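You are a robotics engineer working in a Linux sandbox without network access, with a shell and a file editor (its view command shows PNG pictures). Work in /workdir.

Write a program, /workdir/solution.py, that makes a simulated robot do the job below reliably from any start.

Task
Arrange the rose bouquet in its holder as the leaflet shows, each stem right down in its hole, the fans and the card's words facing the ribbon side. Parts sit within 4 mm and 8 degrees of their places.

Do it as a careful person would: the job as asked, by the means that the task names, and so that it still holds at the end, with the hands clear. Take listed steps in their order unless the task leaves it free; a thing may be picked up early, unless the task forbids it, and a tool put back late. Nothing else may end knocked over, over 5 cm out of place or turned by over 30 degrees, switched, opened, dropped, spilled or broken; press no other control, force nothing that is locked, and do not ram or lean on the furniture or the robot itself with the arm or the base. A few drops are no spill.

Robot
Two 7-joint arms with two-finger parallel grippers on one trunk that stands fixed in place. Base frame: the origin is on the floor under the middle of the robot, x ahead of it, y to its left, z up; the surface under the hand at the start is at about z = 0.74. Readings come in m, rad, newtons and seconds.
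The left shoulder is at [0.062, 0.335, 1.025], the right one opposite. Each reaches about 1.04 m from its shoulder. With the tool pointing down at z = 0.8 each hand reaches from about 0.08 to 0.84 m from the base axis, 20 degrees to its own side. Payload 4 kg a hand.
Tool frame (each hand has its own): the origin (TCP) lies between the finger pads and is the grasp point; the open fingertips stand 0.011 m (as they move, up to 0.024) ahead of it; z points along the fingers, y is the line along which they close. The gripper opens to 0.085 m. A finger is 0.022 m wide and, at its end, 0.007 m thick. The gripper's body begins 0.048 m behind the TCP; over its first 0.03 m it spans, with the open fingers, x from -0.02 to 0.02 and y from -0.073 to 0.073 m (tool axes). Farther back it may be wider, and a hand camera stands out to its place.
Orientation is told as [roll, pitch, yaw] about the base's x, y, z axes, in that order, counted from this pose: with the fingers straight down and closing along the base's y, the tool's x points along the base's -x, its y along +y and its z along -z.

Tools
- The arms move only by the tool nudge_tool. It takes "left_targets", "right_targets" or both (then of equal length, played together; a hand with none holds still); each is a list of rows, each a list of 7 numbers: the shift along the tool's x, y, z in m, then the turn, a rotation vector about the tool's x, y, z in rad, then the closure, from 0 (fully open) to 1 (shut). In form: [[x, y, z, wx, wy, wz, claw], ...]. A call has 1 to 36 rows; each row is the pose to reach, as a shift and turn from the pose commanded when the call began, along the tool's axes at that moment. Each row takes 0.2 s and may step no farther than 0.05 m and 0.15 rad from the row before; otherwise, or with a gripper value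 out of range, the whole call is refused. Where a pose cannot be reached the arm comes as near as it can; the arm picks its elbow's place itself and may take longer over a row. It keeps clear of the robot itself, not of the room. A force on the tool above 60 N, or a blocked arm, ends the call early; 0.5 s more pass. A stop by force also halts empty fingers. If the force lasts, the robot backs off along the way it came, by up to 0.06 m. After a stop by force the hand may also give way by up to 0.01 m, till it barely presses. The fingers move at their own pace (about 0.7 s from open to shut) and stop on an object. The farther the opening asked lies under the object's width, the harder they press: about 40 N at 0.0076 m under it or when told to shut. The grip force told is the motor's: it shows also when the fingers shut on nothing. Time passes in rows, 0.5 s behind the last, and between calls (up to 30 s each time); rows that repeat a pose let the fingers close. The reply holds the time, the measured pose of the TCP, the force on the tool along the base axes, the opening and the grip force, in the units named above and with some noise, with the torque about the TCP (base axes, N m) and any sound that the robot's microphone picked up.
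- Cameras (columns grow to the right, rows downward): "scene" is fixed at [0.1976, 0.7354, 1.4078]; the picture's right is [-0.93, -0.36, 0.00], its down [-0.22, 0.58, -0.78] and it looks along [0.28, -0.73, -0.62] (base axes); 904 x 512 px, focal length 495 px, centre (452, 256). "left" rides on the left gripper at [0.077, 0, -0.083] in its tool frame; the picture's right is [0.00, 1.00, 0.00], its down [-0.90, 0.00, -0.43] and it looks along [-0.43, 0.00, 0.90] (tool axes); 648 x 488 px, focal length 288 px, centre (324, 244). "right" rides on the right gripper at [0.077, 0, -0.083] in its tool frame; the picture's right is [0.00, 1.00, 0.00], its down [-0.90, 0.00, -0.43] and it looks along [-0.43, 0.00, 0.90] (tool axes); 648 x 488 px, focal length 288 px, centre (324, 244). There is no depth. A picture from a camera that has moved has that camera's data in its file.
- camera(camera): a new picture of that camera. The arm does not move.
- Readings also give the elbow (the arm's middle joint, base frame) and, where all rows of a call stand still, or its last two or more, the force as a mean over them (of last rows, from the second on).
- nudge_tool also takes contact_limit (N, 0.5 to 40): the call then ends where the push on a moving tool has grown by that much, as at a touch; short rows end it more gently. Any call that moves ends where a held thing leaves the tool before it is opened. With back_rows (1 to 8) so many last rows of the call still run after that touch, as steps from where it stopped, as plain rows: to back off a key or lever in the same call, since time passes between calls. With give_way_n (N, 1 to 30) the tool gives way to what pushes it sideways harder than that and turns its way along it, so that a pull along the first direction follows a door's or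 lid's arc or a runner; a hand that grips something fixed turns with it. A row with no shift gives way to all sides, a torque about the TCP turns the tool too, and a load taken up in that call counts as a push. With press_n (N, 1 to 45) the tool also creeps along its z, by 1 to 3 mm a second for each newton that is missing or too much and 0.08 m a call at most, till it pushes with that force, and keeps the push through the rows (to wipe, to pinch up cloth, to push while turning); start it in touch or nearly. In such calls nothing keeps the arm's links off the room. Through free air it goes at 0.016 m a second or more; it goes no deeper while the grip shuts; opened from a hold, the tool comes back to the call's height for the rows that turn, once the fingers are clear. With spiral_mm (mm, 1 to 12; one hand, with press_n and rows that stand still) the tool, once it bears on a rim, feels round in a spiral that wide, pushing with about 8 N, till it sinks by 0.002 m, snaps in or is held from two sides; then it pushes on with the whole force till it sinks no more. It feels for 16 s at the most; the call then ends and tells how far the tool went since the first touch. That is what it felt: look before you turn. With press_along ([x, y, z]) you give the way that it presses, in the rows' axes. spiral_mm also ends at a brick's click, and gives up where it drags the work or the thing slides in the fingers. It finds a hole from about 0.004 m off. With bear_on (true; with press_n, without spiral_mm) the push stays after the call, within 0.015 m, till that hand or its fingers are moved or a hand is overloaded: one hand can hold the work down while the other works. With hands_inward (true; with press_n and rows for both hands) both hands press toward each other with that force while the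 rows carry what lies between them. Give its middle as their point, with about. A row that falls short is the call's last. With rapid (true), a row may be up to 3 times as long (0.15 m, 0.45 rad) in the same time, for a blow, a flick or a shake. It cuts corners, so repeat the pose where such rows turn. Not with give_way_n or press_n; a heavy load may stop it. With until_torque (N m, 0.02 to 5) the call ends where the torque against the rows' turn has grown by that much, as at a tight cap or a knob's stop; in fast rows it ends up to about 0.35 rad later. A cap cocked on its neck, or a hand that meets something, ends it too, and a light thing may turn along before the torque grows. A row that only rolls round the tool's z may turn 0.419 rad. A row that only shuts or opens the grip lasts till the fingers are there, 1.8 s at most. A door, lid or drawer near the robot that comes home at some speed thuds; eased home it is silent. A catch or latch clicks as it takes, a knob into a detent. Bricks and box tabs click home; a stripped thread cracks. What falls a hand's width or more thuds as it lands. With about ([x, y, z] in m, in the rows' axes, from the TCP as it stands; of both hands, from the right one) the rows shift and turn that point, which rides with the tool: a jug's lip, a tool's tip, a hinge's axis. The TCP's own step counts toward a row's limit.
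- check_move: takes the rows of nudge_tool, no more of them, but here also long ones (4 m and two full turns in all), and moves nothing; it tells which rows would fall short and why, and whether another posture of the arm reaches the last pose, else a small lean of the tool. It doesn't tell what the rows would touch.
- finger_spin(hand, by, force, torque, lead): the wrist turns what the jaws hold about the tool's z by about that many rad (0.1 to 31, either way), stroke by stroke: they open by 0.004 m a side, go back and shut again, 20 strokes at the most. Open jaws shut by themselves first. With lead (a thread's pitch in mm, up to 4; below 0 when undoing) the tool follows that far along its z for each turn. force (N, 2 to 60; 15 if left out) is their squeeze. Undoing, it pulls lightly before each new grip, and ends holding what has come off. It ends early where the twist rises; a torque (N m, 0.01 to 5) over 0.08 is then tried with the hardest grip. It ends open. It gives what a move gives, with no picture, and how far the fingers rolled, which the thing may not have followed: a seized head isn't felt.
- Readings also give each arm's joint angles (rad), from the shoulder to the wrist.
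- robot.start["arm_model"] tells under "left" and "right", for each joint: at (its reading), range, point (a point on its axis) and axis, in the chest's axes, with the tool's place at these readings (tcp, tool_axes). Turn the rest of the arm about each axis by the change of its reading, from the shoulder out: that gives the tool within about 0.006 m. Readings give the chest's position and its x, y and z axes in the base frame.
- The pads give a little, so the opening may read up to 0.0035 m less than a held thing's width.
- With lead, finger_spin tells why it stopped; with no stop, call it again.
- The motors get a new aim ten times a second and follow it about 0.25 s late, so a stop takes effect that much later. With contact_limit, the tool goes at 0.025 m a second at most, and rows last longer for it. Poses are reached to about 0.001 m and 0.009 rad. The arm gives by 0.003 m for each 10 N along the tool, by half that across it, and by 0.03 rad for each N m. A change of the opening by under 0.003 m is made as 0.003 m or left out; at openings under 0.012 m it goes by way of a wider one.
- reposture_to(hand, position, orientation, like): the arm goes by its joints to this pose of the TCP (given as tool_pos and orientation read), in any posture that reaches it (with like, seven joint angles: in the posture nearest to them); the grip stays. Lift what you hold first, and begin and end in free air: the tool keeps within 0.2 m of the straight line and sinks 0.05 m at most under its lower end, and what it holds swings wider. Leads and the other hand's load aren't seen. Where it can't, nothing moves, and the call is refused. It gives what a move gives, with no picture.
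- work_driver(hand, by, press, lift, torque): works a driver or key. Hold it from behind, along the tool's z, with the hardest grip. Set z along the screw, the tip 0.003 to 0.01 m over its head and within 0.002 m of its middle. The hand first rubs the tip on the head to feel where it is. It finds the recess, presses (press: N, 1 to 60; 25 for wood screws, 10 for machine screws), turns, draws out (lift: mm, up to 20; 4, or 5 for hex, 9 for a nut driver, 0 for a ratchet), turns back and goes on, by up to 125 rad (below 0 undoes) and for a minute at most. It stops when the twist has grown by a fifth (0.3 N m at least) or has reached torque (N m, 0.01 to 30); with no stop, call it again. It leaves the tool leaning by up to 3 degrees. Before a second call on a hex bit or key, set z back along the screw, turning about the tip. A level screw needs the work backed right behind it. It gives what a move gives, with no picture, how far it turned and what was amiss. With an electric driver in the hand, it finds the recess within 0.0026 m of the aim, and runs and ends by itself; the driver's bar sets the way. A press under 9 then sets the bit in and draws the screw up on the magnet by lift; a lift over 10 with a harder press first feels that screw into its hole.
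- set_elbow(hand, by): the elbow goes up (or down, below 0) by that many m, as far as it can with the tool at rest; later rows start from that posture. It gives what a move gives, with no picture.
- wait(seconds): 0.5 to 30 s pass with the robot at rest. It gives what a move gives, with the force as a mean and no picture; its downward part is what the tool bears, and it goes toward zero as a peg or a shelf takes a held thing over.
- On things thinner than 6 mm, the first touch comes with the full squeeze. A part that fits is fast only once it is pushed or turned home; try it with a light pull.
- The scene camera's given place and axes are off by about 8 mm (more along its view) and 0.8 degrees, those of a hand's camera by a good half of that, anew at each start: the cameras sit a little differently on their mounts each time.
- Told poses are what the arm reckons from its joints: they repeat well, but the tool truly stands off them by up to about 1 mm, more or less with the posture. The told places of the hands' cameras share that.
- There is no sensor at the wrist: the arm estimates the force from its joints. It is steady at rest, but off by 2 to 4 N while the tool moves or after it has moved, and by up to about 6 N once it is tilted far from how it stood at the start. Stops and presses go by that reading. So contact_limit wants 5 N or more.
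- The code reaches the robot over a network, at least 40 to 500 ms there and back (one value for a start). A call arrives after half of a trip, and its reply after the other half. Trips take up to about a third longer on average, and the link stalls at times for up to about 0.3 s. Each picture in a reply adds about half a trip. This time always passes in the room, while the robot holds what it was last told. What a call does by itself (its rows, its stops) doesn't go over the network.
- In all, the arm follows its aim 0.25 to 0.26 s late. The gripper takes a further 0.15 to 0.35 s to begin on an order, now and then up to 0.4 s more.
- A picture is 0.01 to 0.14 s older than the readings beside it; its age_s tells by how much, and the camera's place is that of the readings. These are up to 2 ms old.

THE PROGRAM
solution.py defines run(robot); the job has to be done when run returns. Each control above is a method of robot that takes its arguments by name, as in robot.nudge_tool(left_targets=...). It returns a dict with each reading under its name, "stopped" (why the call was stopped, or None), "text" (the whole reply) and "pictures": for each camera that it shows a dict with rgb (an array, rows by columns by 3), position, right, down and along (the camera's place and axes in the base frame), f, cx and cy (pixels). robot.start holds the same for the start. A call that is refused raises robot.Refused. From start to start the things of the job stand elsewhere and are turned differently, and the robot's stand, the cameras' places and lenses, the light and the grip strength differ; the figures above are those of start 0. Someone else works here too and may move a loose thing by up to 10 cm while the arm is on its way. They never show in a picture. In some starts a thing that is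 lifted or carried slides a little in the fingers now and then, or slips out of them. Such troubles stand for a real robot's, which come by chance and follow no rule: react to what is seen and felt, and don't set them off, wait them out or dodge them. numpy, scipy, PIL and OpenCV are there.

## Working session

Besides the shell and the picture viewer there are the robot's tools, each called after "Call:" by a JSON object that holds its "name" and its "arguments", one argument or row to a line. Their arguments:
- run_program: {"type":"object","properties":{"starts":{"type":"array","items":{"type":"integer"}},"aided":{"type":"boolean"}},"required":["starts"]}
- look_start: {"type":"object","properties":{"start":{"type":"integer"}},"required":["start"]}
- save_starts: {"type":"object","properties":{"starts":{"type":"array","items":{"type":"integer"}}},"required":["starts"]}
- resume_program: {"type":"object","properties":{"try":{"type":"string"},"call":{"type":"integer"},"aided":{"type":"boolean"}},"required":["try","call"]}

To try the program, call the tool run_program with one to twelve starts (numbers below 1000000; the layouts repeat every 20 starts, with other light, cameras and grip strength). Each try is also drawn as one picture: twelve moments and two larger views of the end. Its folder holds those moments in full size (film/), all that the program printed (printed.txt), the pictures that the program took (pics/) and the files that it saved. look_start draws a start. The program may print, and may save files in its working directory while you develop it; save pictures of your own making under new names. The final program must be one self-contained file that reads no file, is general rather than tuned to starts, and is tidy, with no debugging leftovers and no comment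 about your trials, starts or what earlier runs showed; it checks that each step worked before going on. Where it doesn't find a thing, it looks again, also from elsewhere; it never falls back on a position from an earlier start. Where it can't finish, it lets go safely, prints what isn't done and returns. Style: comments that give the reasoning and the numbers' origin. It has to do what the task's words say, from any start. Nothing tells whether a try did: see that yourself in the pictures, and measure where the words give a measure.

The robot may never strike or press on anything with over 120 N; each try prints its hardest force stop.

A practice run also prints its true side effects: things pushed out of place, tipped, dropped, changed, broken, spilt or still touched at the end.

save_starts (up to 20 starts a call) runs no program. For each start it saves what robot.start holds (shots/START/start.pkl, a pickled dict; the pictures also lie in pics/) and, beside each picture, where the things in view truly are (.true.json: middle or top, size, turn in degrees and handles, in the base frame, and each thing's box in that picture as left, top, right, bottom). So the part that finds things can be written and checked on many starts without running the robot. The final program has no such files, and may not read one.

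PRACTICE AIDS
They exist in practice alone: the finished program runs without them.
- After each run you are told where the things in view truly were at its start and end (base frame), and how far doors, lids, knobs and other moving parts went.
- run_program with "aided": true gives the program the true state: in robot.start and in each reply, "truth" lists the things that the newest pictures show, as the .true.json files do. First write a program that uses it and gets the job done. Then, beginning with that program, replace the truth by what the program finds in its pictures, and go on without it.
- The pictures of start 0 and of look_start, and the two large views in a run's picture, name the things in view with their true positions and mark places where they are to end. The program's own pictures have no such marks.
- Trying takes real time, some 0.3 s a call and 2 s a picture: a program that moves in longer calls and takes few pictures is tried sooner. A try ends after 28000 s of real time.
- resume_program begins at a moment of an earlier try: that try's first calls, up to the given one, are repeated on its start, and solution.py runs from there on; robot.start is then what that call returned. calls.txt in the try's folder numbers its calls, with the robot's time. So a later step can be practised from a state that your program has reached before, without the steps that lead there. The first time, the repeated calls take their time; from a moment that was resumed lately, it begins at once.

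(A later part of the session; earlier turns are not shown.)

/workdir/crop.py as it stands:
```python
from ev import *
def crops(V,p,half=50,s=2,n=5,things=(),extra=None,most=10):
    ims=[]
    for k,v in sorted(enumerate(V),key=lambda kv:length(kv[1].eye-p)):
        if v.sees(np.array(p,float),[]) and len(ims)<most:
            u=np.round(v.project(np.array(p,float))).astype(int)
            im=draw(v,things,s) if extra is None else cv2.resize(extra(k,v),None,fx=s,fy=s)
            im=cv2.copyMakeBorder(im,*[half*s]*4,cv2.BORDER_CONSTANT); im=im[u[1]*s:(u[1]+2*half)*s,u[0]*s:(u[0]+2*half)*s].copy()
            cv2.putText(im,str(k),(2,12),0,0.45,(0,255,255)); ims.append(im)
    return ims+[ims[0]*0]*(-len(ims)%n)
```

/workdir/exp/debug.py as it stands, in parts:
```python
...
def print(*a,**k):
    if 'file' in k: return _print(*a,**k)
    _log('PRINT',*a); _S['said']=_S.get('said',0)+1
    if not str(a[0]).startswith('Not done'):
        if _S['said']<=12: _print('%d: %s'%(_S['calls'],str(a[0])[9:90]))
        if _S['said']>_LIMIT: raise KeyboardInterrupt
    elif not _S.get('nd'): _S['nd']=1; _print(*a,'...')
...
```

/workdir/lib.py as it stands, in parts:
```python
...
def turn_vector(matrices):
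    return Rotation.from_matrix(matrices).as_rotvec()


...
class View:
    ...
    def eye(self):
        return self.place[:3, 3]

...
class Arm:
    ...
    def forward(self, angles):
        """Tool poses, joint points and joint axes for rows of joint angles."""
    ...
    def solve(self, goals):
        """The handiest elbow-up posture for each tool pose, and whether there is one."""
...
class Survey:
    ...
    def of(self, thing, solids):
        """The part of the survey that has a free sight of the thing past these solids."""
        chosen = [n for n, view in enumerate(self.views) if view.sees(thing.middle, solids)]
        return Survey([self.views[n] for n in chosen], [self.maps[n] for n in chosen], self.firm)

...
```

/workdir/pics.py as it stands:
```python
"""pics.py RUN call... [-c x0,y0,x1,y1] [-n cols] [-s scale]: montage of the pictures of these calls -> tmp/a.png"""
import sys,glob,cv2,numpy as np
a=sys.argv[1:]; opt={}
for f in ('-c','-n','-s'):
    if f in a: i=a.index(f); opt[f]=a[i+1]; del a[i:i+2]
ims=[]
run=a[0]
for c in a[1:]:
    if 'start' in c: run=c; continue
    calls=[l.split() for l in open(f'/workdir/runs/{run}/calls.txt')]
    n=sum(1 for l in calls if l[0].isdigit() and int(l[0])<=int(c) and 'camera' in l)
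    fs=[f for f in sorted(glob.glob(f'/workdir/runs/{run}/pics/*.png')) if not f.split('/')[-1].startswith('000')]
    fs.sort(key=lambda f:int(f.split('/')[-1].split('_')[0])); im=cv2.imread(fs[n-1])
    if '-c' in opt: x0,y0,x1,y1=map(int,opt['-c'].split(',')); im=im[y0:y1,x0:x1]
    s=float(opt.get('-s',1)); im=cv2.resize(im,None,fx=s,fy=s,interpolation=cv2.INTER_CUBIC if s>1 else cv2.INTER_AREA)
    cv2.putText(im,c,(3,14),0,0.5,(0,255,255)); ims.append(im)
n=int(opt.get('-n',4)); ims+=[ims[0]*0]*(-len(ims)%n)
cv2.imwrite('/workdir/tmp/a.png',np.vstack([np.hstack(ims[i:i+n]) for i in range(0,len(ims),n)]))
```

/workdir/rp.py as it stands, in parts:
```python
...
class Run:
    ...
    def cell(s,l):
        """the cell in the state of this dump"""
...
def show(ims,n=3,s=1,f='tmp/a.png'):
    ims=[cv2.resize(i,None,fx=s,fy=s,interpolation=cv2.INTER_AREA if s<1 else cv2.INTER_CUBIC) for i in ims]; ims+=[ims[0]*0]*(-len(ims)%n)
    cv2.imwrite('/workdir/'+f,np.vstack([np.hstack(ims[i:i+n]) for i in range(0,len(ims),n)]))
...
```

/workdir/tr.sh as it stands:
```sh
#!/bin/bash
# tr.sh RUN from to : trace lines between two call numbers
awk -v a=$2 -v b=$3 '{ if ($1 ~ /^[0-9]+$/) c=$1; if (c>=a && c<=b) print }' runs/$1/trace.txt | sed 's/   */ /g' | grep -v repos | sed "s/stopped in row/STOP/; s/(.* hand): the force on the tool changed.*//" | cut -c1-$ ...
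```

```bash
cd /workdir; grep -l "was blocked" runs/*/trace.txt; grep -c "refused a move" runs/02*/trace.txt | grep -v ":0"; python3 - <<'EOF'
from crop import *
r=Run('023_start115'); l=r.get('choose',605); c=r.cell(l); sc=c.scene
calls={int(x.split()[0]):x.split()[-1] for x in open('runs/023_start115/calls.txt') if x[0].isdigit()}
def track(arm,q,tools,W,k=0):
    q=q.copy(); out=[]
    for g in tools:
        for _ in range(3):
            t,p,d=arm.forward(q); t=t[0]
            e=np.r_[g[:3,3]-t[:3,3],0.3*turn_vector(g[:3,:3]@t[:3,:3].T)]
            J=np.concatenate([np.cross(d[0],t[:3,3]-p[0]),0.3*d[0]],1).T
            q=q+W*(J.T@np.linalg.solve((J*W)@J.T+1e-5*np.eye(6),e))
        out.append(q)
    return np.array(out)
cs=sorted(r.snaps); n=0
for a,b in zip(cs,cs[1:]):
    if b-a==3 and calls[b-1]=='nudge_tool' and calls[b-2]=='check_move' and r.snaps[a]['side']==r.snaps[b]['side'] and (b<62 or 610<b<670):
        side=r.snaps[b]['side']; arm=getattr(c,side); q0,q1=r.snaps[a]['q'][side],r.snaps[b]['q'][side]
        goal=arm.solve(arm.forward(q1)[0])[0][0]
        tools=arm.forward(np.linspace(q0,goal,30))[0]
        print(side[0],'from',q0[[2,4]].round(2),'plan',goal[[0,2,4]].round(2),'true',q1[[0,2,4]].round(2),'minnorm',track(arm,q0,tools,np.ones(7))[-1][[0,2,4]].round(2),'w',track(arm,q0,tools,np.array([.3,.3,.3,.3,1,1,1]))[-1][[0,2,4]].round(2))
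EOF
```

```text
runs/016_start28/trace.txt
runs/022_start108/trace.txt
runs/023_start115/trace.txt
runs/023_start113/trace.txt:2
runs/023_start115/trace.txt:2
r from [-0.04 -0.24] plan [0.71 0.   0.4 ] true [ 0.45 -0.3   0.44] minnorm [ 0.47 -0.28  0.44] w [ 0.32 -0.45  0.46]
r from [-0.3   0.44] plan [ 0.3  -0.02 -0.01] true [ 0.22 -0.18  0.08] minnorm [ 0.22 -0.18  0.08] w [ 0.24 -0.14  0.05]
r from [-0.18  0.08] plan [0.52 0.05 0.25] true [0.51 0.02 0.26] minnorm [0.51 0.02 0.26] w [ 0.45 -0.15  0.35]
r from [0.02 0.26] plan [-0.4  -0.09 -0.29] true [-0.31  0.15 -0.42] minnorm [-0.3   0.17 -0.43] w [-0.26  0.26 -0.48]
r from [ 0.15 -0.42] plan [0.13 0.01 0.01] true [ 0.22  0.2  -0.09] minnorm [ 0.2   0.17 -0.08] w [ 0.15  0.04 -0.01]
r from [ 0.2  -0.09] plan [0.44 0.01 0.  ] true [ 0.52  0.1  -0.  ] minnorm [ 0.52  0.1  -0.01] w [ 0.47  0.05 -0.  ]
r from [ 0.1 -0. ] plan [-0.19  0.01  0.01] true [ 0.2   0.45 -0.04] minnorm [ 0.22  0.47 -0.04] w [ 0.18  0.43 -0.03]
r from [ 0.45 -0.04] plan [-0.47 -0.   -0.38] true [-0.02  0.57 -0.49] minnorm [-0.02  0.57 -0.49] w [-0.    0.6  -0.49]
l from [-0.36  0.19] plan [ 0.66 -0.02  0.32] true [ 0.23 -0.34  0.21] minnorm [ 0.24 -0.33  0.21] w [ 0.19 -0.37  0.19]
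l from [-0.34  0.21] plan [0.78 0.01 0.34] true [ 0.51 -0.41  0.47] minnorm [ 0.51 -0.4   0.47] w [ 0.48 -0.46  0.48]
l from [-0.41  0.47] plan [ 0.56 -0.01 -0.01] true [ 0.29 -0.35  0.05] minnorm [ 0.29 -0.35  0.05] w [ 0.31 -0.32  0.05]
l from [-0.35  0.05] plan [0.44 0.03 0.15] true [ 0.37 -0.13  0.23] minnorm [ 0.37 -0.12  0.23] w [ 0.33 -0.22  0.28]
l from [-0.13  0.23] plan [-0.02  0.01 -0.  ] true [0.04 0.07 0.  ] minnorm [0.05 0.08 0.  ] w [0.03 0.06 0.  ]
l from [0.07 0.  ] plan [ 0.07 -0.02 -0.1 ] true [ 0.11  0.07 -0.15] minnorm [ 0.1   0.04 -0.14] w [ 0.1   0.06 -0.14]
l from [ 0.07 -0.15] plan [-0.29 -0.02 -0.3 ] true [-0.12  0.28 -0.41] minnorm [-0.11  0.29 -0.41] w [-0.15  0.22 -0.39]
r from [ 0.03 -0.01] plan [-0.34  0.02 -0.34] true [-0.3   0.05 -0.34] minnorm [-0.32  0.04 -0.34] w [-0.26  0.09 -0.33]
r from [ 0.05 -0.34] plan [-0.42 -0.01 -0.34] true [-0.42 -0.01 -0.34] minnorm [-0.4   0.02 -0.35] w [-0.36  0.08 -0.37]
r from [-0.01 -0.34] plan [-0.19  0.01  0.02] true [-0.28 -0.09  0.03] minnorm [-0.28 -0.1   0.03] w [-0.3  -0.11  0.03]
r from [-0.09  0.03] plan [-0.08 -0.03 -0.13] true [-0.13 -0.19 -0.03] minnorm [-0.14 -0.21 -0.02] w [-0.12 -0.15 -0.06]
r from [-0.19 -0.03] plan [ 0.4  -0.01 -0.  ] true [-0.03 -0.5   0.05] minnorm [-0.02 -0.48  0.05] w [ 0.04 -0.41  0.04]
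r from [-0.5   0.05] plan [0.22 0.01 0.06] true [ 0.05 -0.38  0.26] minnorm [ 0.05 -0.39  0.26] w [ 0.03 -0.42  0.28]
r from [-0.01  0.33] plan [ 0.3  -0.02 -0.  ] true [ 0.22 -0.19  0.09] minnorm [ 0.23 -0.18  0.08] w [ 0.32  0.02 -0.02]
r from [-0.19  0.09] plan [ 0.6  -0.02  0.36] true [ 0.31 -0.28  0.33] minnorm [ 0.33 -0.27  0.33] w [ 0.3  -0.29  0.33]
l from [-0.14  0.06] plan [ 0.82 -0.02  0.4 ] true [ 0.65 -0.19  0.39] minnorm [ 0.63 -0.21  0.39] w [ 0.53 -0.3   0.39]
l from [-0.19  0.39] plan [0.68 0.03 0.27] true [0.67 0.   0.29] minnorm [0.68 0.02 0.28] w [ 0.63 -0.06  0.31]
l from [0.   0.29] plan [ 0.57 -0.02 -0.  ] true [ 0.6   0.02 -0.01] minnorm [ 0.61  0.03 -0.01] w [ 0.6   0.02 -0.01]
l from [ 0.02 -0.01] plan [0.27 0.01 0.03] true [ 0.39  0.24 -0.07] minnorm [ 0.37  0.21 -0.06] w [ 0.37  0.2  -0.06]
l from [ 0.24 -0.07] plan [-0.06 -0.02 -0.19] true [ 0.14  0.41 -0.4 ] minnorm [ 0.15  0.43 -0.41] w [ 0.13  0.38 -0.39]
l from [-0.09  0.01] plan [-0.38 -0.01 -0.37] true [-0.28  0.12 -0.39] minnorm [-0.29  0.12 -0.39] w [-0.29  0.11 -0.39]
l from [ 0.12 -0.39] plan [-0.05  0.02  0.  ] true [ 0.08  0.22 -0.08] minnorm [ 0.07  0.22 -0.08] w [-0.02  0.07 -0.02]
```

```bash
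cd /workdir; grep -B8 "was blocked" runs/022_start108/trace.txt | sed 's/   */ /g' | cut -c1-220 | head -24; grep -B3 "was blocked" runs/016_start28/trace.txt | sed 's/   */ /g' | cut -c1-220 | head -8;  ./tr.sh 023_start112 1440 1735 150 | grep -E "< choose|PRINT|< gauge_stem|> seat|let_go|lay_down|still" | uniq -f2
```

```text
 374 608.5 > look_closely right pink @[ 0.514 -0.533 0.757] t81 s0.91 err[-1.3 -1.5 1.8] tt83
 386 621.0 > take_stock pics [377, 380, 383, 386]
 386 621.0 < take_stock 12 loose
 pink @[ 0.514 -0.533 0.757] t81 s0.92 err[-0.8 -1.2 1.8] tt83 [0.2s]
 386 621.0 > choose 1
 386 621.0 < choose right pink @[ 0.514 -0.533 0.757] t81 s0.92 err[-0.8 -1.2 1.8] tt83 slant -30 w0.041 cost 1.6 -> pink rose in hole 1 of the front row [1.0s]
 386 621.0 > pick pink rose [ 0.4716 -0.55 0.7682]
 391 632.1 < still_there True 0.89 pink @[ 0.514 -0.533 0.757] t81 s0.92 err[-0.8 -1.2 1.8] tt83 [0.0s]
 392 637.5 r nudge 6.0 [ 0.4577 -0.5639 0.784 ] F [-0.1 -1.1 1.8] w51.7 g0 stopped in row 14 (right hand): the arm was blocked; the commanded pos
 463 756.0 < follow_holder moved False [0.1s]
 463 756.0 < measure_holes holde@[0.458 0.064 0.775] t0 s0.56 err[-1.7 1.4 0. ] tt0 3:[ 2.9 -1.6] 4:[ 2.6 -1.3] 5:[ 2.2 -0.9] 6:[ 1.7 -1.8] 7:[ 1.3 -1.7] 8:[ 0.9 -0.5] 9:[0.5 0.1] 10:[ 0.9 -1.9] 11:[ 0.1 -1.4] 12:[ 2. -1
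 463 756.0 > lay_down 
 469 770.7 r nudge [ 0.3344 -0.5836 0.9381] F [-2.2 0.7 2.5] w40.4 g29 stopped in row 4 (right hand): the arm was blocked; the commanded pose
 469 770.7 ! SETBACK lay_down the right arm was stopped on its way: stopped in row 4 (right hand): the arm was blocked; the commanded pose is now the measured one
 469 770.7 PRINT the right arm was stopped on its way: stopped in row 4 (right hand): the arm was blocked; the commanded pose is now the measured one
1442 2574.8 < choose left eucal@[0.353 0.331 0.755] t96 s0.89 err[ 3. 0.1 -1.3] tt95 slant -115 w0.0047 cost 2.9 -> LAY [2.3s]
1451 2588.7 < still_there True 0.84 eucal@[0.353 0.331 0.755] t96 s0.89 err[ 3. 0.1 -1.3] tt95 [0.0s]
1456 2601.9 > lay_down 
1462 2623.5 > let_go off [ 0.1 0.5 -2. ] mm
1464 2628.1 < lay_down eucal@[0.42 0.66 0.757] t92 s1.00 [10.5s]
1464 2628.1 < choose left eucal@[0.42 0.66 0.757] t92 s1.00 slant 15 w0.031 cost 2.0 -> eucalyptus sprig in hole 5 of the back row [1.0s]
1486 2666.2 < choose left eucal@[0.415 0.66 0.754] t92 s0.91 err[-1.3 1.1 -1.1] tt92 slant 15 w0.031 cost 4.1 -> eucalyptus sprig in hole 5 of the bac
1495 2709.6 < still_there False -0.93 eucal@[0.415 0.66 0.754] t92 s0.91 err[-1.3 1.1 -1.1] tt92 [0.1s]
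1495 2709.6 PRINT Setback: the eucalyptus sprig is no longer where it was seen
1509 2730.8 < choose left eucal@[0.415 0.66 0.754] t93 s0.91 err[-1.1 1.1 -1.2] tt92 slant 65 w0.0047 cost 5.8 -> eucalyptus sprig in the rack [33.1s]
1532 2795.7 < choose left eucal@[0.414 0.66 0.755] t92 s0.91 err[-1.6 1. -0.5] tt92 slant 15 w0.031 cost 4.3 -> eucalyptus sprig in hole 5 of the back
1555 2861.7 < choose left eucal@[0.415 0.66 0.754] t92 s0.91 err[-1.3 1.1 -0.7] tt92 slant 15 w0.031 cost 3.7 -> eucalyptus sprig in hole 5 of the bac
1562 2901.6 < still_there False -0.84 eucal@[0.415 0.66 0.754] t92 s0.91 err[-1.3 1.1 -0.7] tt92 [0.1s]
1562 2901.6 PRINT Setback: the eucalyptus sprig is no longer where it was seen
1577 2925.2 < choose left eucal@[0.415 0.66 0.754] t92 s0.91 err[-1. 0.9 -0.6] tt92 slant 65 w0.0047 cost 5.8 -> eucalyptus sprig in the rack [30.4s]
1600 2988.6 < choose left eucal@[0.414 0.66 0.754] t92 s0.91 err[-1.6 1.1 -0.7] tt92 slant 65 w0.0047 cost 5.8 -> eucalyptus sprig in the rack [33.6s]
1607 3026.3 < still_there True 0.83 eucal@[0.414 0.66 0.754] t92 s0.91 err[-1.6 1.1 -0.7] tt92 [0.1s]
1612 3039.4 > seat eucalyptus sprig in the rack goal [ 0.553 -0.1792 0.748 ]
1626 3071.4 > let_go off [-0.3 -0.4 2.1] mm
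1628 3076.1 < choose left eucal@[ 0.553 -0.179 0.827] t0 s1.00 err[ 0. -0.2 -95. ] tt0 slant 15 w0.031 cost 1.7 -> eucalyptus sprig in hole 5 of the b
1647 3108.2 < choose left eucal@[ 0.56 -0.186 0.826] t7 s0.88 err[ 2.5 -3.9 -0.6] tt4 slant 30 w0.033 cost 7.1 -> eucalyptus sprig in hole 5 of the ba
1654 3145.8 < still_there True 1.00 eucal@[ 0.56 -0.186 0.826] t7 s0.88 err[ 2.5 -3.9 -0.6] tt4 [0.0s]
1673 3185.0 < gauge_stem tip [0.6 7.7 1.9] tilt [ 4.1 -2.9] eucal@[0.527 0.426 0.944] t26 s0.00 err[ 0.3 -0.1 2.8] tt27 [2.4s]
1673 3185.0 > seat eucalyptus sprig in hole 5 of the back row goal [0.6034 0.169 0.794 ]
1686 3215.6 > let_go off [-0.2 0.2 -0.4] mm
1688 3220.5 < choose right card@[ 0.628 -0.258 0.828] t4 s0.84 err[ 1.3 2. -0.2] tt4 slant -15 w0.002 cost 0.4 -> card in hole 3 of the back row [0.2s
1709 3253.3 < choose right card@[ 0.627 -0.26 0.828] t5 s0.86 err[ 0.2 0.4 -0.3] tt4 slant -15 w0.002 cost 0.4 -> card in hole 3 of the back row [0.2s
1717 3264.3 < still_there True 0.00 card@[ 0.627 -0.26 0.828] t5 s0.86 err[ 0.2 0.4 -0.3] tt4 [0.1s]
```

```bash
cd /workdir; python3 pics.py 023_start112 1495 1562 315 -n 3 -s 0.8; ./tr.sh 023_start112 300 330 170 | grep -v "^ *[a-z]" | tail -12; grep -h "< still_there" runs/02[1-3]*/trace.txt | awk '{print $6}' | sort -n | head -20 | tr '\n' ' '
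```

```text
 305 477.0 > pick tall strip [0.5412 0.3572 0.8387]
 306 480.3 l nudge [0.5262 0.3772 0.9944] F [ 1.5 -1.7 -1.8] w54.0 g0 
 315 494.1 < still_there False -0.71 tall @[0.541 0.397 0.789] t0 s0.91 err[ 0.2 0.2 -0.9] tt0 [0.0s]
 315 494.1 ! SETBACK pick the tall strip is no longer where it was seen
 315 494.1 PRINT Setback: the tall strip is no longer where it was seen
 315 494.1 > look_closely left tall @[0.541 0.397 0.789] t0 s0.00 err[ 0.2 0.2 -0.9] tt0
 328 513.8 > take_stock pics [318, 321, 324, 328]
 328 513.8 < take_stock 15 loose
 NEW tall @[0.478 0.406 0.789] t0 s0.92 err[ 0.7 -0.1 -0.6] tt0 [0.1s]
 328 513.8 > choose 1
 328 513.8 < choose left tall @[0.478 0.406 0.789] t0 s0.92 err[ 0.7 -0.1 -0.6] tt0 slant 0 w0.044 cost 0.1 -> tall strip [1.0s]
 328 513.8 > pick tall strip [0.4777 0.4059 0.8391]
-0.95 -0.93 -0.91 -0.84 -0.71 -0.64 -0.44 -0.41 -0.30 -0.29 -0.23 -0.22 -0.20 -0.18 -0.11 -0.08 -0.07 -0.04 -0.04 -0.02 
```

View /workdir/tmp/a.png

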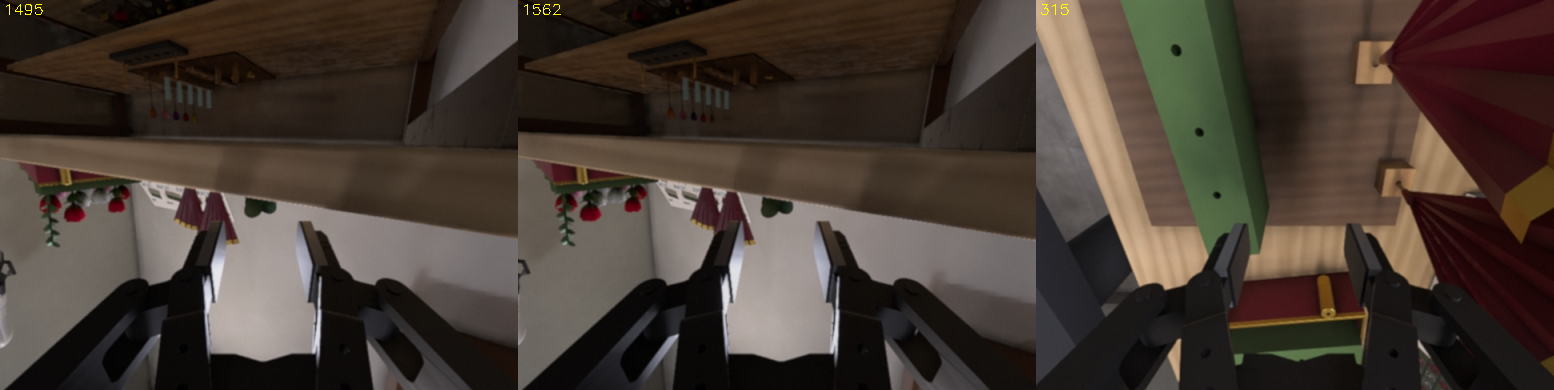

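```bash
cd /workdir; ./tr.sh 023_start111 2555 2620 150 | grep -v "take_stock\|choose" | tail -24; python3 - <<'EOF'
from crop import *
r=Run('023_start111'); ims=[]
for c in (2614,1703):
    g=r.get('gauge',c); V=r.of(g); print([v.call for v in V]); ims+=[bgr(v)[:330,170:480] for v in V]
show(ims,n=4,s=1.1)
EOF
```

```text
2566 5327.5 r nudge 6.0 [ 0.4528 -0.0994 0.9669] F [-0.8 0.8 0.8] w3.9 g16 
2567 5328.6 r nudge 6.0 [ 0.4527 -0.0984 0.967 ] F [-1.1 0.8 0.8] w3.9 g16 
2569 5334.8 r nudge 6.0 [ 0.4527 -0.0981 0.9442] F [0.5 0.1 1.8] w3.9 g17 
2570 5337.1 r nudge 7.0 [ 0.4533 -0.0979 0.9376] F [-0.6 0.2 2. ] w3.9 g16 STOP 8 
2571 5338.3 > let_go off [-0.2 0.3 1. ] mm
2572 5340.4 r nudge [ 0.4525 -0.0984 0.9387] F [-0.9 0.8 0.3] w12.9 g0 
2573 5343.6 > inspect right
2583 5364.1 < follow rack moved False 0.67 pics [2576, 2579, 2583] [0.0s]
2583 5364.1 > look_closely right fan@[ 0.452 -0.101 0.843] t0 s1.00
2592 5376.5 < follow rack moved False 0.71 pics [2586, 2589, 2592] [0.0s]
 fan@[ 0.45 -0.1 0.843] t1 s0.86 [0.1s]
2592 5376.5 > pick fan [ 0.4491 -0.0992 0.9375]
2593 5384.5 r nudge [ 0.4515 -0.0818 1.0421] F [-1.4 0.4 -0.4] w16.0 g0 
2597 5388.7 < still_there True 0.00 fan@[ 0.45 -0.1 0.843] t1 s0.86 [0.0s]
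2598 5392.4 r nudge 6.0 [ 0.4489 -0.0993 0.9492] F [-2.5 -0.2 1.7] w16.0 g0 
2599 5394.8 r nudge 6.0 [ 0.449 -0.0995 0.9377] F [-0.7 0.5 1.6] w16.0 g0 
2601 5397.6 r nudge [ 0.449 -0.0995 0.9379] F [-0.7 0.5 1.7] w3.9 g16 
2602 5401.6 > gauge_stem 
2614 5423.2 < find_held 0.93 pics [2608, 2610, 2612, 2614] [0.8s]
2614 5423.2 < gauge_stem tip [ 0.3 1.5 -24.9] tilt [-0.1 -0.7] fan@[ 0.437 -0.209 1. ] t1 s0.00 [1.3s]
2614 5423.2 INDUCED [ 0.0014 -0.0037 0. ]
2614 5423.2 > seat fan in the rack goal [ 0.3747 -0.1797 0.748 ]
2619 5434.1 < follow rack moved False 0.57 pics [2619] [0.0s]
2620 5438.9 r nudge 6.0 [ 0.3706 -0.1764 0.9921] F [-0.9 0.6 2.7] w3.9 g17 
[2608, 2610, 2612, 2614]Traceback (most recent call last):
  File "<stdin>", line 4, in <module>
  File "/workdir/off.py", line 25, in bgr
    def bgr(a): return np.ascontiguousarray(a[...,::-1])
                                            ~^^^^^^^^^^
TypeError: 'View' object is not subscriptable
```

View /workdir/tmp/a.png

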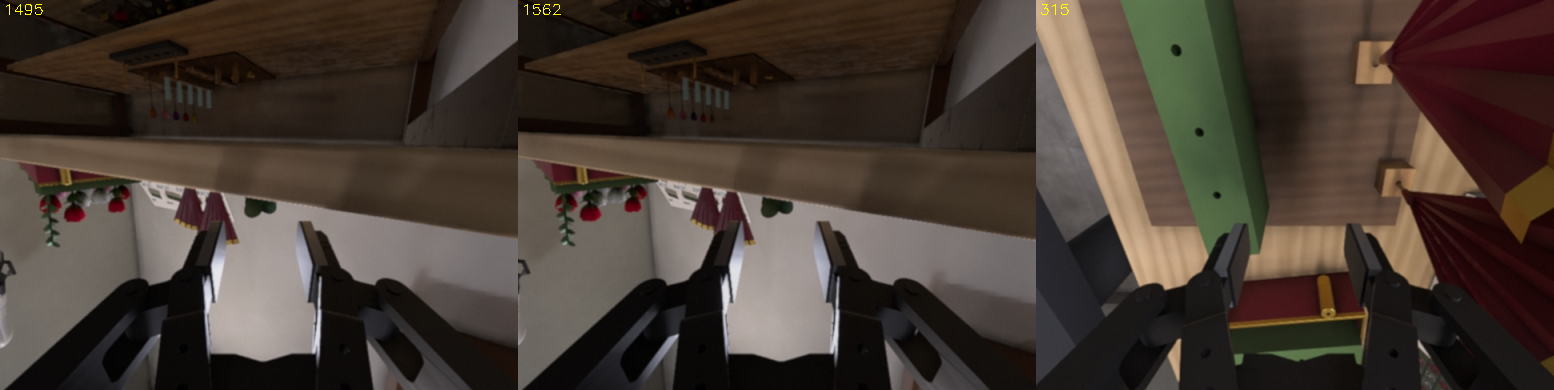

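```bash
cd /workdir && wc -l src/* && cat src/a_base.py src/c_arm.py
```

```text
   156 src/a_base.py
   107 src/b_view.py
   297 src/c_arm.py
   330 src/d_things.py
   558 src/e_survey.py
   243 src/f_scene.py
   116 src/g_cell.py
   310 src/h_plan.py
   161 src/i_hands.py
   192 src/j_job.py
  2470 total
"""Arranges the rose bouquet in its holder as the leaflet shows."""
import collections
import functools
import itertools
from dataclasses import dataclass, replace

import cv2
import numpy as np
from scipy import ndimage
from scipy.optimize import least_squares
from scipy.spatial.transform import Rotation
from scipy.stats import siegelslopes


# ----------------------------------------------------------------------------------------------
# Geometry. Lengths are in m, angles in rad; a pose is a 4 x 4 matrix in the base frame.
# ----------------------------------------------------------------------------------------------

X, Y, Z = np.eye(3)
DEG = np.pi / 180


def length(v):
    return np.sqrt(np.einsum("...i,...i->...", v, v))


def unit(v):
    v = np.asarray(v, float)
    return v / np.maximum(length(v), 1e-12)[..., None]


def heading(azimuth, slope=0.0):
    """The direction at this azimuth that rises by this slope."""
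    return np.array([np.cos(azimuth) * np.cos(slope), np.sin(azimuth) * np.cos(slope), np.sin(slope)])


def sphere(count):
    """Directions spread evenly over all sides."""
    steps = np.arange(count) + 0.5
    return heading(steps * np.pi * (3 - np.sqrt(5)), np.arcsin(1 - 2 * steps / count)).T


def turn(vectors):
    """Rotation matrices from rotation vectors."""
    vectors = np.asarray(vectors, float)
    return Rotation.from_rotvec(vectors.reshape(-1, 3)).as_matrix().reshape(vectors.shape + (3,))


def turn_vector(matrices):
    return Rotation.from_matrix(matrices).as_rotvec()


def frame(z, x=None):
    """Axes (as columns) with this z, and with x as near to the given one as can be."""
    z = unit(z)
    if x is None or length(np.cross(z, x)) < 1e-6:
        x = np.eye(3)[np.argmin(np.abs(z))]
    y = unit(np.cross(z, x))
    return np.stack([np.cross(y, z), y, z], 1)


def pose(position=(0, 0, 0), axes=np.eye(3)):
    position, axes = np.asarray(position, float), np.asarray(axes, float)
    matrix = np.zeros(np.broadcast_shapes(position.shape[:-1], axes.shape[:-2]) + (4, 4))
    matrix[..., :3, :3], matrix[..., :3, 3], matrix[..., 3, 3] = axes, position, 1
    return matrix


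def spun(angle):
    """The pose that is turned by this angle about z."""
    return pose(axes=turn(np.multiply.outer(angle, Z)))


def shifted(poses, shift):
    return pose(poses[..., :3, 3] + shift, poses[..., :3, :3])


def inverse(poses):
    return np.linalg.inv(poses)


def carry(poses, points):
    """Points given in the frame of each pose, seen from the base."""
    points = np.asarray(points, float)
    if points.ndim == 1:
        return poses[..., :3, :3] @ points + poses[..., :3, 3]
    return points @ np.swapaxes(poses[..., :3, :3], -1, -2) + poses[..., None, :3, 3]


def between(first, last, shares):
    """Poses on the straight way from one pose to another."""
    shares = np.asarray(shares, float)[:, None]
    twist = turn_vector(first[:3, :3].T @ last[:3, :3])
    return pose(first[:3, 3] + shares * (last[:3, 3] - first[:3, 3]), first[:3, :3] @ turn(shares * twist))


class Solid:
    """A box, or a cylinder about its z, that stands for a part of a thing or of the robot."""

    def __init__(self, place, half, is_round=False):
        self.place, self.half, self.is_round = place, np.asarray(half, float), is_round

    @staticmethod
    def box(x, y, z):
        low, high = np.sort(np.array([x, y, z], float), 1).T
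        return Solid(pose((low + high) / 2), (high - low) / 2)

    @staticmethod
    def rod(radius, start, end):
        start, end = (np.multiply(Z, p) if np.isscalar(p) else np.asarray(p, float) for p in (start, end))
        return Solid(pose((start + end) / 2, frame(end - start)), [radius, radius, length(end - start) / 2], True)

    def at(self, place):
        return Solid(place @ self.place, self.half, self.is_round)

    def grown(self, by):
        return Solid(self.place, np.maximum(self.half + by, 0.0005), self.is_round)

    def distance(self, points):
        """How far the points lie outside; below zero inside."""
        local = np.abs((points - self.place[:3, 3]) @ self.place[:3, :3])
        if self.is_round:
            out = np.stack([np.hypot(local[..., 0], local[..., 1]), local[..., 2]], -1) - self.half[1:]
        else:
            out = local - self.half
        return length(np.maximum(out, 0)) + np.minimum(out.max(-1), 0)

    def skin(self, spacing):
        """Points on the surface, about this far apart."""
        lines = [np.linspace(-1, 1, int(np.ceil(2 * h / spacing)) + 1) for h in self.half]
        grid = np.stack(np.meshgrid(*lines), -1).reshape(-1, 3)
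        grid = grid[np.abs(grid).max(1) == 1]
        if self.is_round:
            grid[:, :2] = unit(grid[:, :2]) * np.abs(grid[:, :2]).max(1, keepdims=True)
        return carry(self.place, grid * self.half)

    def hides(self, eye, points):
        """Whether the solid, taken as a box, lies on the sight line from the eye to each point."""
        axes = self.place[:3, :3]
        start, way = (eye - self.place[:3, 3]) @ axes, (points - eye) @ axes + 1e-12
        half = self.half * ([0.85, 0.85, 1] if self.is_round else 1)
        a, b = (-half - start) / way, (half - start) / way
        enter, leave = np.minimum(a, b).max(-1), np.maximum(a, b).min(-1)
        return (enter < leave) & (enter < 1) & (leave > 0)


def clearance(points, solids, enough=0.05):
    """The least distance from each set of points (last but one axis) to the solids, up to `enough`."""
    least = np.full(points.shape[:-2], float(enough))
    low, high = points.min(-2), points.max(-2)
    middle, radius = (low + high) / 2, length(high - low) / 2
    for solid in solids:
        near = solid.distance(middle) - radius < least
        if near.any():
            least[near] = np.minimum(least[near], solid.distance(points[near]).min(-1))
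    return least


# ----------------------------------------------------------------------------------------------
# The robot: its shape, its kinematics and its moves
# ----------------------------------------------------------------------------------------------

FULL_OPENING = 0.0853
TOOL_AT_REST = np.diag([-1.0, 1.0, -1.0])          # the tool's axes at roll = pitch = yaw = 0
CAMERA_PLACE = np.array([0.077, 0.0, -0.083])      # in the tool frame, as the manual gives it
ROW_SHIFT, ROW_TURN, MOST_ROWS = 0.048, 0.145, 36  # just under what nudge_tool allows
TOUCH = 6.0                                        # N: the force reading wanders by up to 4 N in a move


class Setback(Exception):
    """A step did not work; the job looks again and has another go."""


class Surprise(Setback):
    """Things are not as they were thought to be, and the whole table has to be looked at anew."""


def fingertip(opening):
    """How far the fingertips stand ahead of the TCP: they swing forward as they close."""
    return np.interp(opening, [0.017, 0.051, 0.068, FULL_OPENING], [0.0245, 0.021, 0.017, 0.011])


def finger_solids(opening):
    """Both fingers in the tool frame: a thin end, the thicker rest of the pad, and the knuckle."""
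    tip, inner = fingertip(opening), opening / 2
    return [Solid.box((-wide, wide), (side * inner, side * (inner + thick)), (tip - back, tip - front))
            for side in (-1, 1)
            for wide, thick, front, back in ((0.011, 0.007, 0, 0.007), (0.011, 0.013, 0.007, 0.039),
                                             (0.018, 0.034, 0.039, 0.065))]


# The rest of the hand in the tool frame, measured in pictures that the other hand took of it.
HAND_SOLIDS = [
    Solid.box((-0.020, 0.020), (-0.074, 0.074), (-0.085, -0.046)),    # palm and finger links
    Solid.rod(0.040, -0.15, -0.075),                                   # motor housing
    Solid.box((-0.057, -0.03), (-0.018, 0.018), (-0.120, -0.081)),    # connector
    Solid.box((0.03, 0.100), (-0.022, 0.022), (-0.118, -0.080)),      # camera on its bracket
    Solid.box((0.03, 0.082), (-0.046, 0.046), (-0.168, -0.138)),      # module on the wrist
    Solid.rod(0.048, -0.33, -0.15),                                    # wrist
]
HAND_SKINS = [solid.skin(0.02 if solid.half[2] > 0.05 else 0.013) for solid in HAND_SOLIDS]
LINK_RADIUS = 0.055
AMPLE_ROOM = 0.025                       # covers the corners that the arm cuts between rows
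HIGH_POSTURE = [0.1, 0, 1.4, 0, 1.5]     # joints 2 to 6 with the hand drawn back, high over the table
JOINT_LEVERS = np.array([0.7, 0.7, 0.5, 0.6, 0.4, 0.4, 0.12])   # how far the hand moves per rad, at most


def finger_skins(opening):
    return [solid.skin(0.005 if solid.half[0] < 0.015 else 0.01) for solid in finger_solids(opening)]


class Arm:
    """One arm. `readings` is shared by both arms and always holds the newest reply."""

    def __init__(self, robot, side, readings):
        self.robot, self.side, self.readings = robot, side, readings
        model = robot.start["arm_model"][side]
        chest = pose(robot.start["chest position"], np.transpose(robot.start["chest axes"]))
        self.model_angles = np.array(model["at"])
        self.lowest, self.highest = np.transpose(model["range"])
        self.joint_points = carry(chest, model["point"])
        self.joint_axes = unit(model["axis"] @ chest[:3, :3].T)
        self.model_tool = chest @ pose(model["tcp"], frame(model["tool_axes"][2], model["tool_axes"][0]))
        self.shoulder = self.joint_points[1]
        self.opening = self.width          # the opening that is asked of the fingers
        self.mount = np.eye(4)             # how the camera truly sits, against what is told
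        self.cast = np.zeros(2, np.float32)   # and its colour cast
        self.load = None                   # the thing in the fingers
        self.grip = None                   # the way it was gripped
        self.hold = None                   # and its pose in the tool frame

    # ---- readings

    def read(self, name):
        return np.array(self.readings[f"{self.side}_{name}"], float)

    @property
    def tool(self):
        axes = Rotation.from_euler("xyz", self.read("orientation")).as_matrix() @ TOOL_AT_REST
        return pose(self.read("tool_pos"), axes)

    @property
    def angles(self):
        return self.read("joint angles")

    @property
    def width(self):
        return float(self.read("gripper_width"))

    # ---- kinematics

    def forward(self, angles):
        """Tool poses, joint points and joint axes for rows of joint angles."""
        angles = np.atleast_2d(angles)
        turns = turn((angles - self.model_angles)[..., None] * self.joint_axes)
        axes, shift = np.tile(np.eye(3), (len(angles), 1, 1)), np.zeros((len(angles), 3))
        points, directions = np.empty((2, len(angles), 7, 3))
        for i in range(7):
            points[:, i], directions[:, i] = axes @ self.joint_points[i] + shift, axes @ self.joint_axes[i]
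            axes = axes @ turns[:, i]
            shift = points[:, i] - axes @ self.joint_points[i]
        return pose(shift, axes) @ self.model_tool, points, directions

    def converge(self, goals, seeds, steps=24):
        """Joint angles near the seeds that reach the goals, and whether they do.

        The spare joint keeps the elbow up and the joints off their stops. The last joint is left
        free and wrapped afterwards, since it can be wound either way round.
        """
        angles = np.array(np.broadcast_to(seeds, (len(goals), 7)))
        low, high = self.lowest + 0.1, self.highest - 0.1
        for step in range(steps + 1):
            tools, points, directions = self.forward(angles)
            twist = turn_vector(goals[:, :3, :3] @ tools[:, :3, :3].transpose(0, 2, 1))
            error = np.hstack([goals[:, :3, 3] - tools[:, :3, 3], 0.3 * twist])
            if step == steps:
                break
            swing = np.cross(directions, tools[:, None, :3, 3] - points)
            rates = np.concatenate([swing, 0.3 * directions], 2)
            ease = 0.5 * (np.maximum(low + 0.3 - angles, 0) - np.maximum(angles - high + 0.3, 0))
            ease[:, 2], ease[:, 6] = -0.3 * angles[:, 2], 0
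            ease *= step < steps - 6
            rest = error - np.einsum("nji,nj->ni", rates, ease)
            normal = rates.transpose(0, 2, 1) @ rates + 1e-4 * np.eye(6)
            change = (rates @ np.linalg.solve(normal, rest[..., None]))[..., 0] + ease
            angles += change * np.minimum(1, 0.5 / (np.abs(change).max(1, keepdims=True) + 1e-9))
            angles[:, :6] = np.clip(angles[:, :6], low[:6], high[:6])
        angles[:, 6] = (angles[:, 6] + np.pi) % (2 * np.pi) - np.pi
        # An elbow that is all but straight leaves no reach in hand for corrections.
        sound = (np.abs(angles[:, [2, 4, 6]]) < [0.8, 2.1, 2.8]).all(1) & (angles[:, 3] > 0.4)
        return angles, sound & (length(error) < 0.001)

    def solve(self, goals):
        """The handiest elbow-up posture for each tool pose, and whether there is one."""
        wrists = np.array([[0, 1.3], [1.3, 1.3], [-1.3, 1.3], [0, -0.8]])
        seeds = np.tile([0, 0.6, 0, 1.4, 0, 0, 0], (len(goals), len(wrists), 1))
        seeds[..., 4:6] = wrists
        way = carry(goals, -0.31 * Z) - self.shoulder
        seeds[..., 0] = np.sign(self.joint_axes[0, 2]) * np.arctan2(way[:, 1], way[:, 0])[:, None]
        angles, reached = self.converge(np.repeat(goals, len(wrists), 0), seeds.reshape(-1, 7))
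        angles, reached = angles.reshape(seeds.shape), reached.reshape(seeds.shape[:2])
        best = np.argmin(np.abs(angles[..., 4]) + 1.5 * (angles[..., 5] < 0) + 100 * ~reached, 1)
        rows = np.arange(len(goals))
        return angles[rows, best], reached[rows, best]

    def link_points(self, angles):
        """Points along the middle of the upper arm's outer half and of the forearm."""
        points = self.forward(angles)[1]
        shares = np.linspace(0, 1, 7)[:, None]
        return np.concatenate([points[:, i, None] + shares * (points[:, k, None] - points[:, i, None])
                               for i, k in ((2, 3), (3, 5))], 1)

    def skin(self):
        """Points on the hand and on what it holds, in the tool frame."""
        load = [solid.skin(0.01) for solid in self.load.solids(self.hold)] if self.load else []
        return np.vstack(HAND_SKINS + finger_skins(self.width) + load)

    def room(self, angles, solids):
        """The clearance between the solids and the arm with its load, for rows of joint angles."""
        hand = clearance(carry(self.forward(angles)[0], self.skin()), solids)
        return np.minimum(hand, clearance(self.link_points(angles), solids, 0.05 + LINK_RADIUS) - LINK_RADIUS)

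    def raised(self, angles):
        """This posture and some above it: with the tool lifted straight, or with the arm leaned back."""
        tool = self.forward(angles)[0][0]
        ways = unit([Z, Z - tool[:3, 2], Z + 0.7 * unit(self.shoulder + 0.42 * X - tool[:3, 3])])
        lifted, reached = self.converge(shifted(tool, np.vstack([size * ways for size in (0.06, 0.13, 0.22)])), angles, 12)
        leaned = [angles + size * np.array([0, -1, 0, share, 0, 1 - share, 0]) for size, share in ((0.25, 0), (0.5, 0.5), (0.8, 0.6))]
        return np.vstack([angles, lifted[reached], np.clip(leaned, self.lowest + 0.1, self.highest - 0.1)])

    def escape(self, angles, solids):
        """Postures that lead from this one out of a tight spot, each a step toward more room and rather up than down."""
        way, steps = [angles], 0.012 * sphere(30)
        while len(way) < 14 and self.room(way[-1][None], solids)[0] < AMPLE_ROOM:
            onward, reached = self.converge(shifted(self.forward(way[-1])[0], steps), way[-1], 5)
            if not reached.any():
                break
            way.append(onward[reached][np.argmax(self.room(onward[reached], solids) + 0.15 * steps[reached, 2])])
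        return np.array(way)

    def route(self, goal, solids):
        """Postures that lead to the goal clear of the solids, or None.

        The way may go by a raised posture at either end, and by high ones in between, where the wrist
        is free to turn. It keeps ample room where it can, and less toward an end that has less.
        """
        way_out, way_in = self.escape(self.angles, solids), self.escape(goal, solids)[::-1]
        ends = np.array([way_out[-1], way_in[0]])
        end_points, end_rooms = self.forward(ends)[0][:, :3, 3], self.room(ends, solids) - 0.003
        middles = [], [np.r_[ends[:, 0].mean(), HIGH_POSTURE, ends[:, 6].mean()]], [np.r_[0, HIGH_POSTURE[:3], end[4:]] for end in ends]

        @functools.cache
        def leg(first, last):
            way = np.linspace(first, last, int(np.abs(np.subtract(last, first) * JOINT_LEVERS).max() / 0.02) + 2)[1:]
            needs = (end_rooms + 0.2 * length(self.forward(way)[0][:, None, :3, 3] - end_points)).min(1)
            margin = AMPLE_ROOM
            for k in range(min(4, len(way))):
                if margin > 0.006:
                    rooms = self.room(way[k::4], solids)
                    margin = rooms[rooms < needs[k::4]].min(initial=margin)
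            return way, margin

        options = [np.array([ends[0], first, *middle, last, ends[1]])
                   for first, middle, last in itertools.product(self.raised(ends[0]), middles, self.raised(ends[1]))]
        best, best_margin = None, 0.006
        for corners in sorted(options, key=lambda corners: length(np.diff(corners, axis=0) * JOINT_LEVERS).sum()):
            legs = list(itertools.pairwise(map(tuple, corners)))
            if all(leg(*pair)[1] > best_margin + 0.002 for pair in [legs[0], legs[-1]] + legs[1:-1]):
                best = np.vstack([way_out] + [leg(*pair)[0] for pair in legs] + [way_in])
                best_margin = min(leg(*pair)[1] for pair in legs)
                if best_margin > 0.02:
                    break
        return best

    def solids(self):
        """The arm as it stands, for the other arm to keep clear of."""
        tool, points = self.tool, self.forward(self.angles)[1][0]
        parts = [solid.at(tool) for solid in HAND_SOLIDS + finger_solids(self.width)]
        parts += [Solid.rod(LINK_RADIUS, points[i], points[k]) for i, k in ((1, 3), (3, 5))]
        parts += [Solid(pose(points[i]), [LINK_RADIUS] * 3, True) for i in (3, 5)]
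        return parts + (self.load.solids(tool @ self.hold) if self.load else [])

    # ---- moves

    def call(self, name, **arguments):
        """Makes a call, keeps its readings and returns why it was stopped, if it was."""
        try:
            self.readings.update(getattr(self.robot, name)(**arguments))
        except self.robot.Refused as refusal:
            raise Setback(f"the {self.side} arm refused a move: {refusal}") from refusal
        return self.readings["stopped"]

    def rows(self, tools):
        steps = inverse(self.tool) @ tools
        claw = np.full(len(steps), np.clip(1 - self.opening / FULL_OPENING, 0, 1))
        return np.column_stack([steps[:, :3, 3], turn_vector(steps[:, :3, :3]), claw]).tolist()

    def nudge(self, tools, **options):
        return self.call("nudge_tool", **{f"{self.side}_targets": self.rows(tools)}, **options)

    def glide(self, goal, stride=ROW_SHIFT, **options):
        """Moves the tool straight to a pose near by. Returns why it was stopped, if it was."""
        step = inverse(self.tool) @ goal
        count = max(length(step[:3, 3]) / stride, length(turn_vector(step[:3, :3])) / ROW_TURN)
        count = int(min(count + 1, MOST_ROWS - 1))
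        return self.nudge(between(self.tool, goal, np.minimum(np.arange(1, count + 2) / count, 1)), **options)

    def set_opening(self, opening):
        """Foam that gives under the fingers may end the call early, as if it had left them."""
        self.opening = opening
        if self.nudge(np.array([self.tool] * 3)):
            self.nudge(np.array([self.tool] * 3))

    def holds_something(self):
        """Empty fingers shut to nothing. The reading is noisy by 0.5 mm, and the card only 2 mm thick."""
        for _ in range(3):
            if self.width > 0.0012:
                return True
            self.call("wait", seconds=0.5)
        return False

    def follow(self, postures):
        """Takes the tool along the way that the joints would take it through these postures."""
        tools = self.forward(postures)[0]
        steps = inverse(tools[:-1]) @ tools[1:]
        turns = length(turn_vector(steps[:, :3, :3]))
        effort = np.cumsum(np.r_[0, np.maximum(length(steps[:, :3, 3]) / ROW_SHIFT, turns / ROW_TURN) + 1e-9])
        marks = np.linspace(0, effort[-1], int(effort[-1] * 1.1) + 2)[1:]
        way = np.column_stack([np.interp(marks, effort, column) for column in postures.T])
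        while len(way):
            tools = self.forward(way[:MOST_ROWS - 1])[0]
            # Rows are rotation vectors from the call's first pose. Far from it they step wider
            # than the tool turns, and a new call has to begin.
            rows = np.vstack([np.zeros(7), self.rows(tools)])
            fits = (length(np.diff(rows[:, 3:6], axis=0)) < 0.149) & (length(rows[1:, 3:6]) < 2.6)
            count = max(1, int(np.argmin(np.r_[fits, False])))
            check = self.robot.check_move(**{f"{self.side}_targets": self.rows(tools[:count])})
            if check.get(f"{self.side} hand would fall short"):
                stopped = self.reposture(way[count - 1])
            else:
                stopped = self.nudge(tools[list(range(count)) + [count - 1] * (count == len(way))])
                # In rows the arm picks its own elbow; plans hold only for the posture they chose.
                if not stopped and np.abs(self.angles - way[count - 1]).max() > 0.6:
                    stopped = self.reposture(way[count - 1])
            if stopped:
                raise Surprise(f"the {self.side} arm was stopped on its way: {stopped}")
            way = way[count:]

    def reposture(self, angles):
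        goal = self.forward(angles)[0][0]
        orientation = Rotation.from_matrix(goal[:3, :3] @ TOOL_AT_REST).as_euler("xyz")
        return self.call("reposture_to", hand=self.side, position=goal[:3, 3].tolist(),
                         orientation=orientation.tolist(), like=np.asarray(angles).tolist())
```

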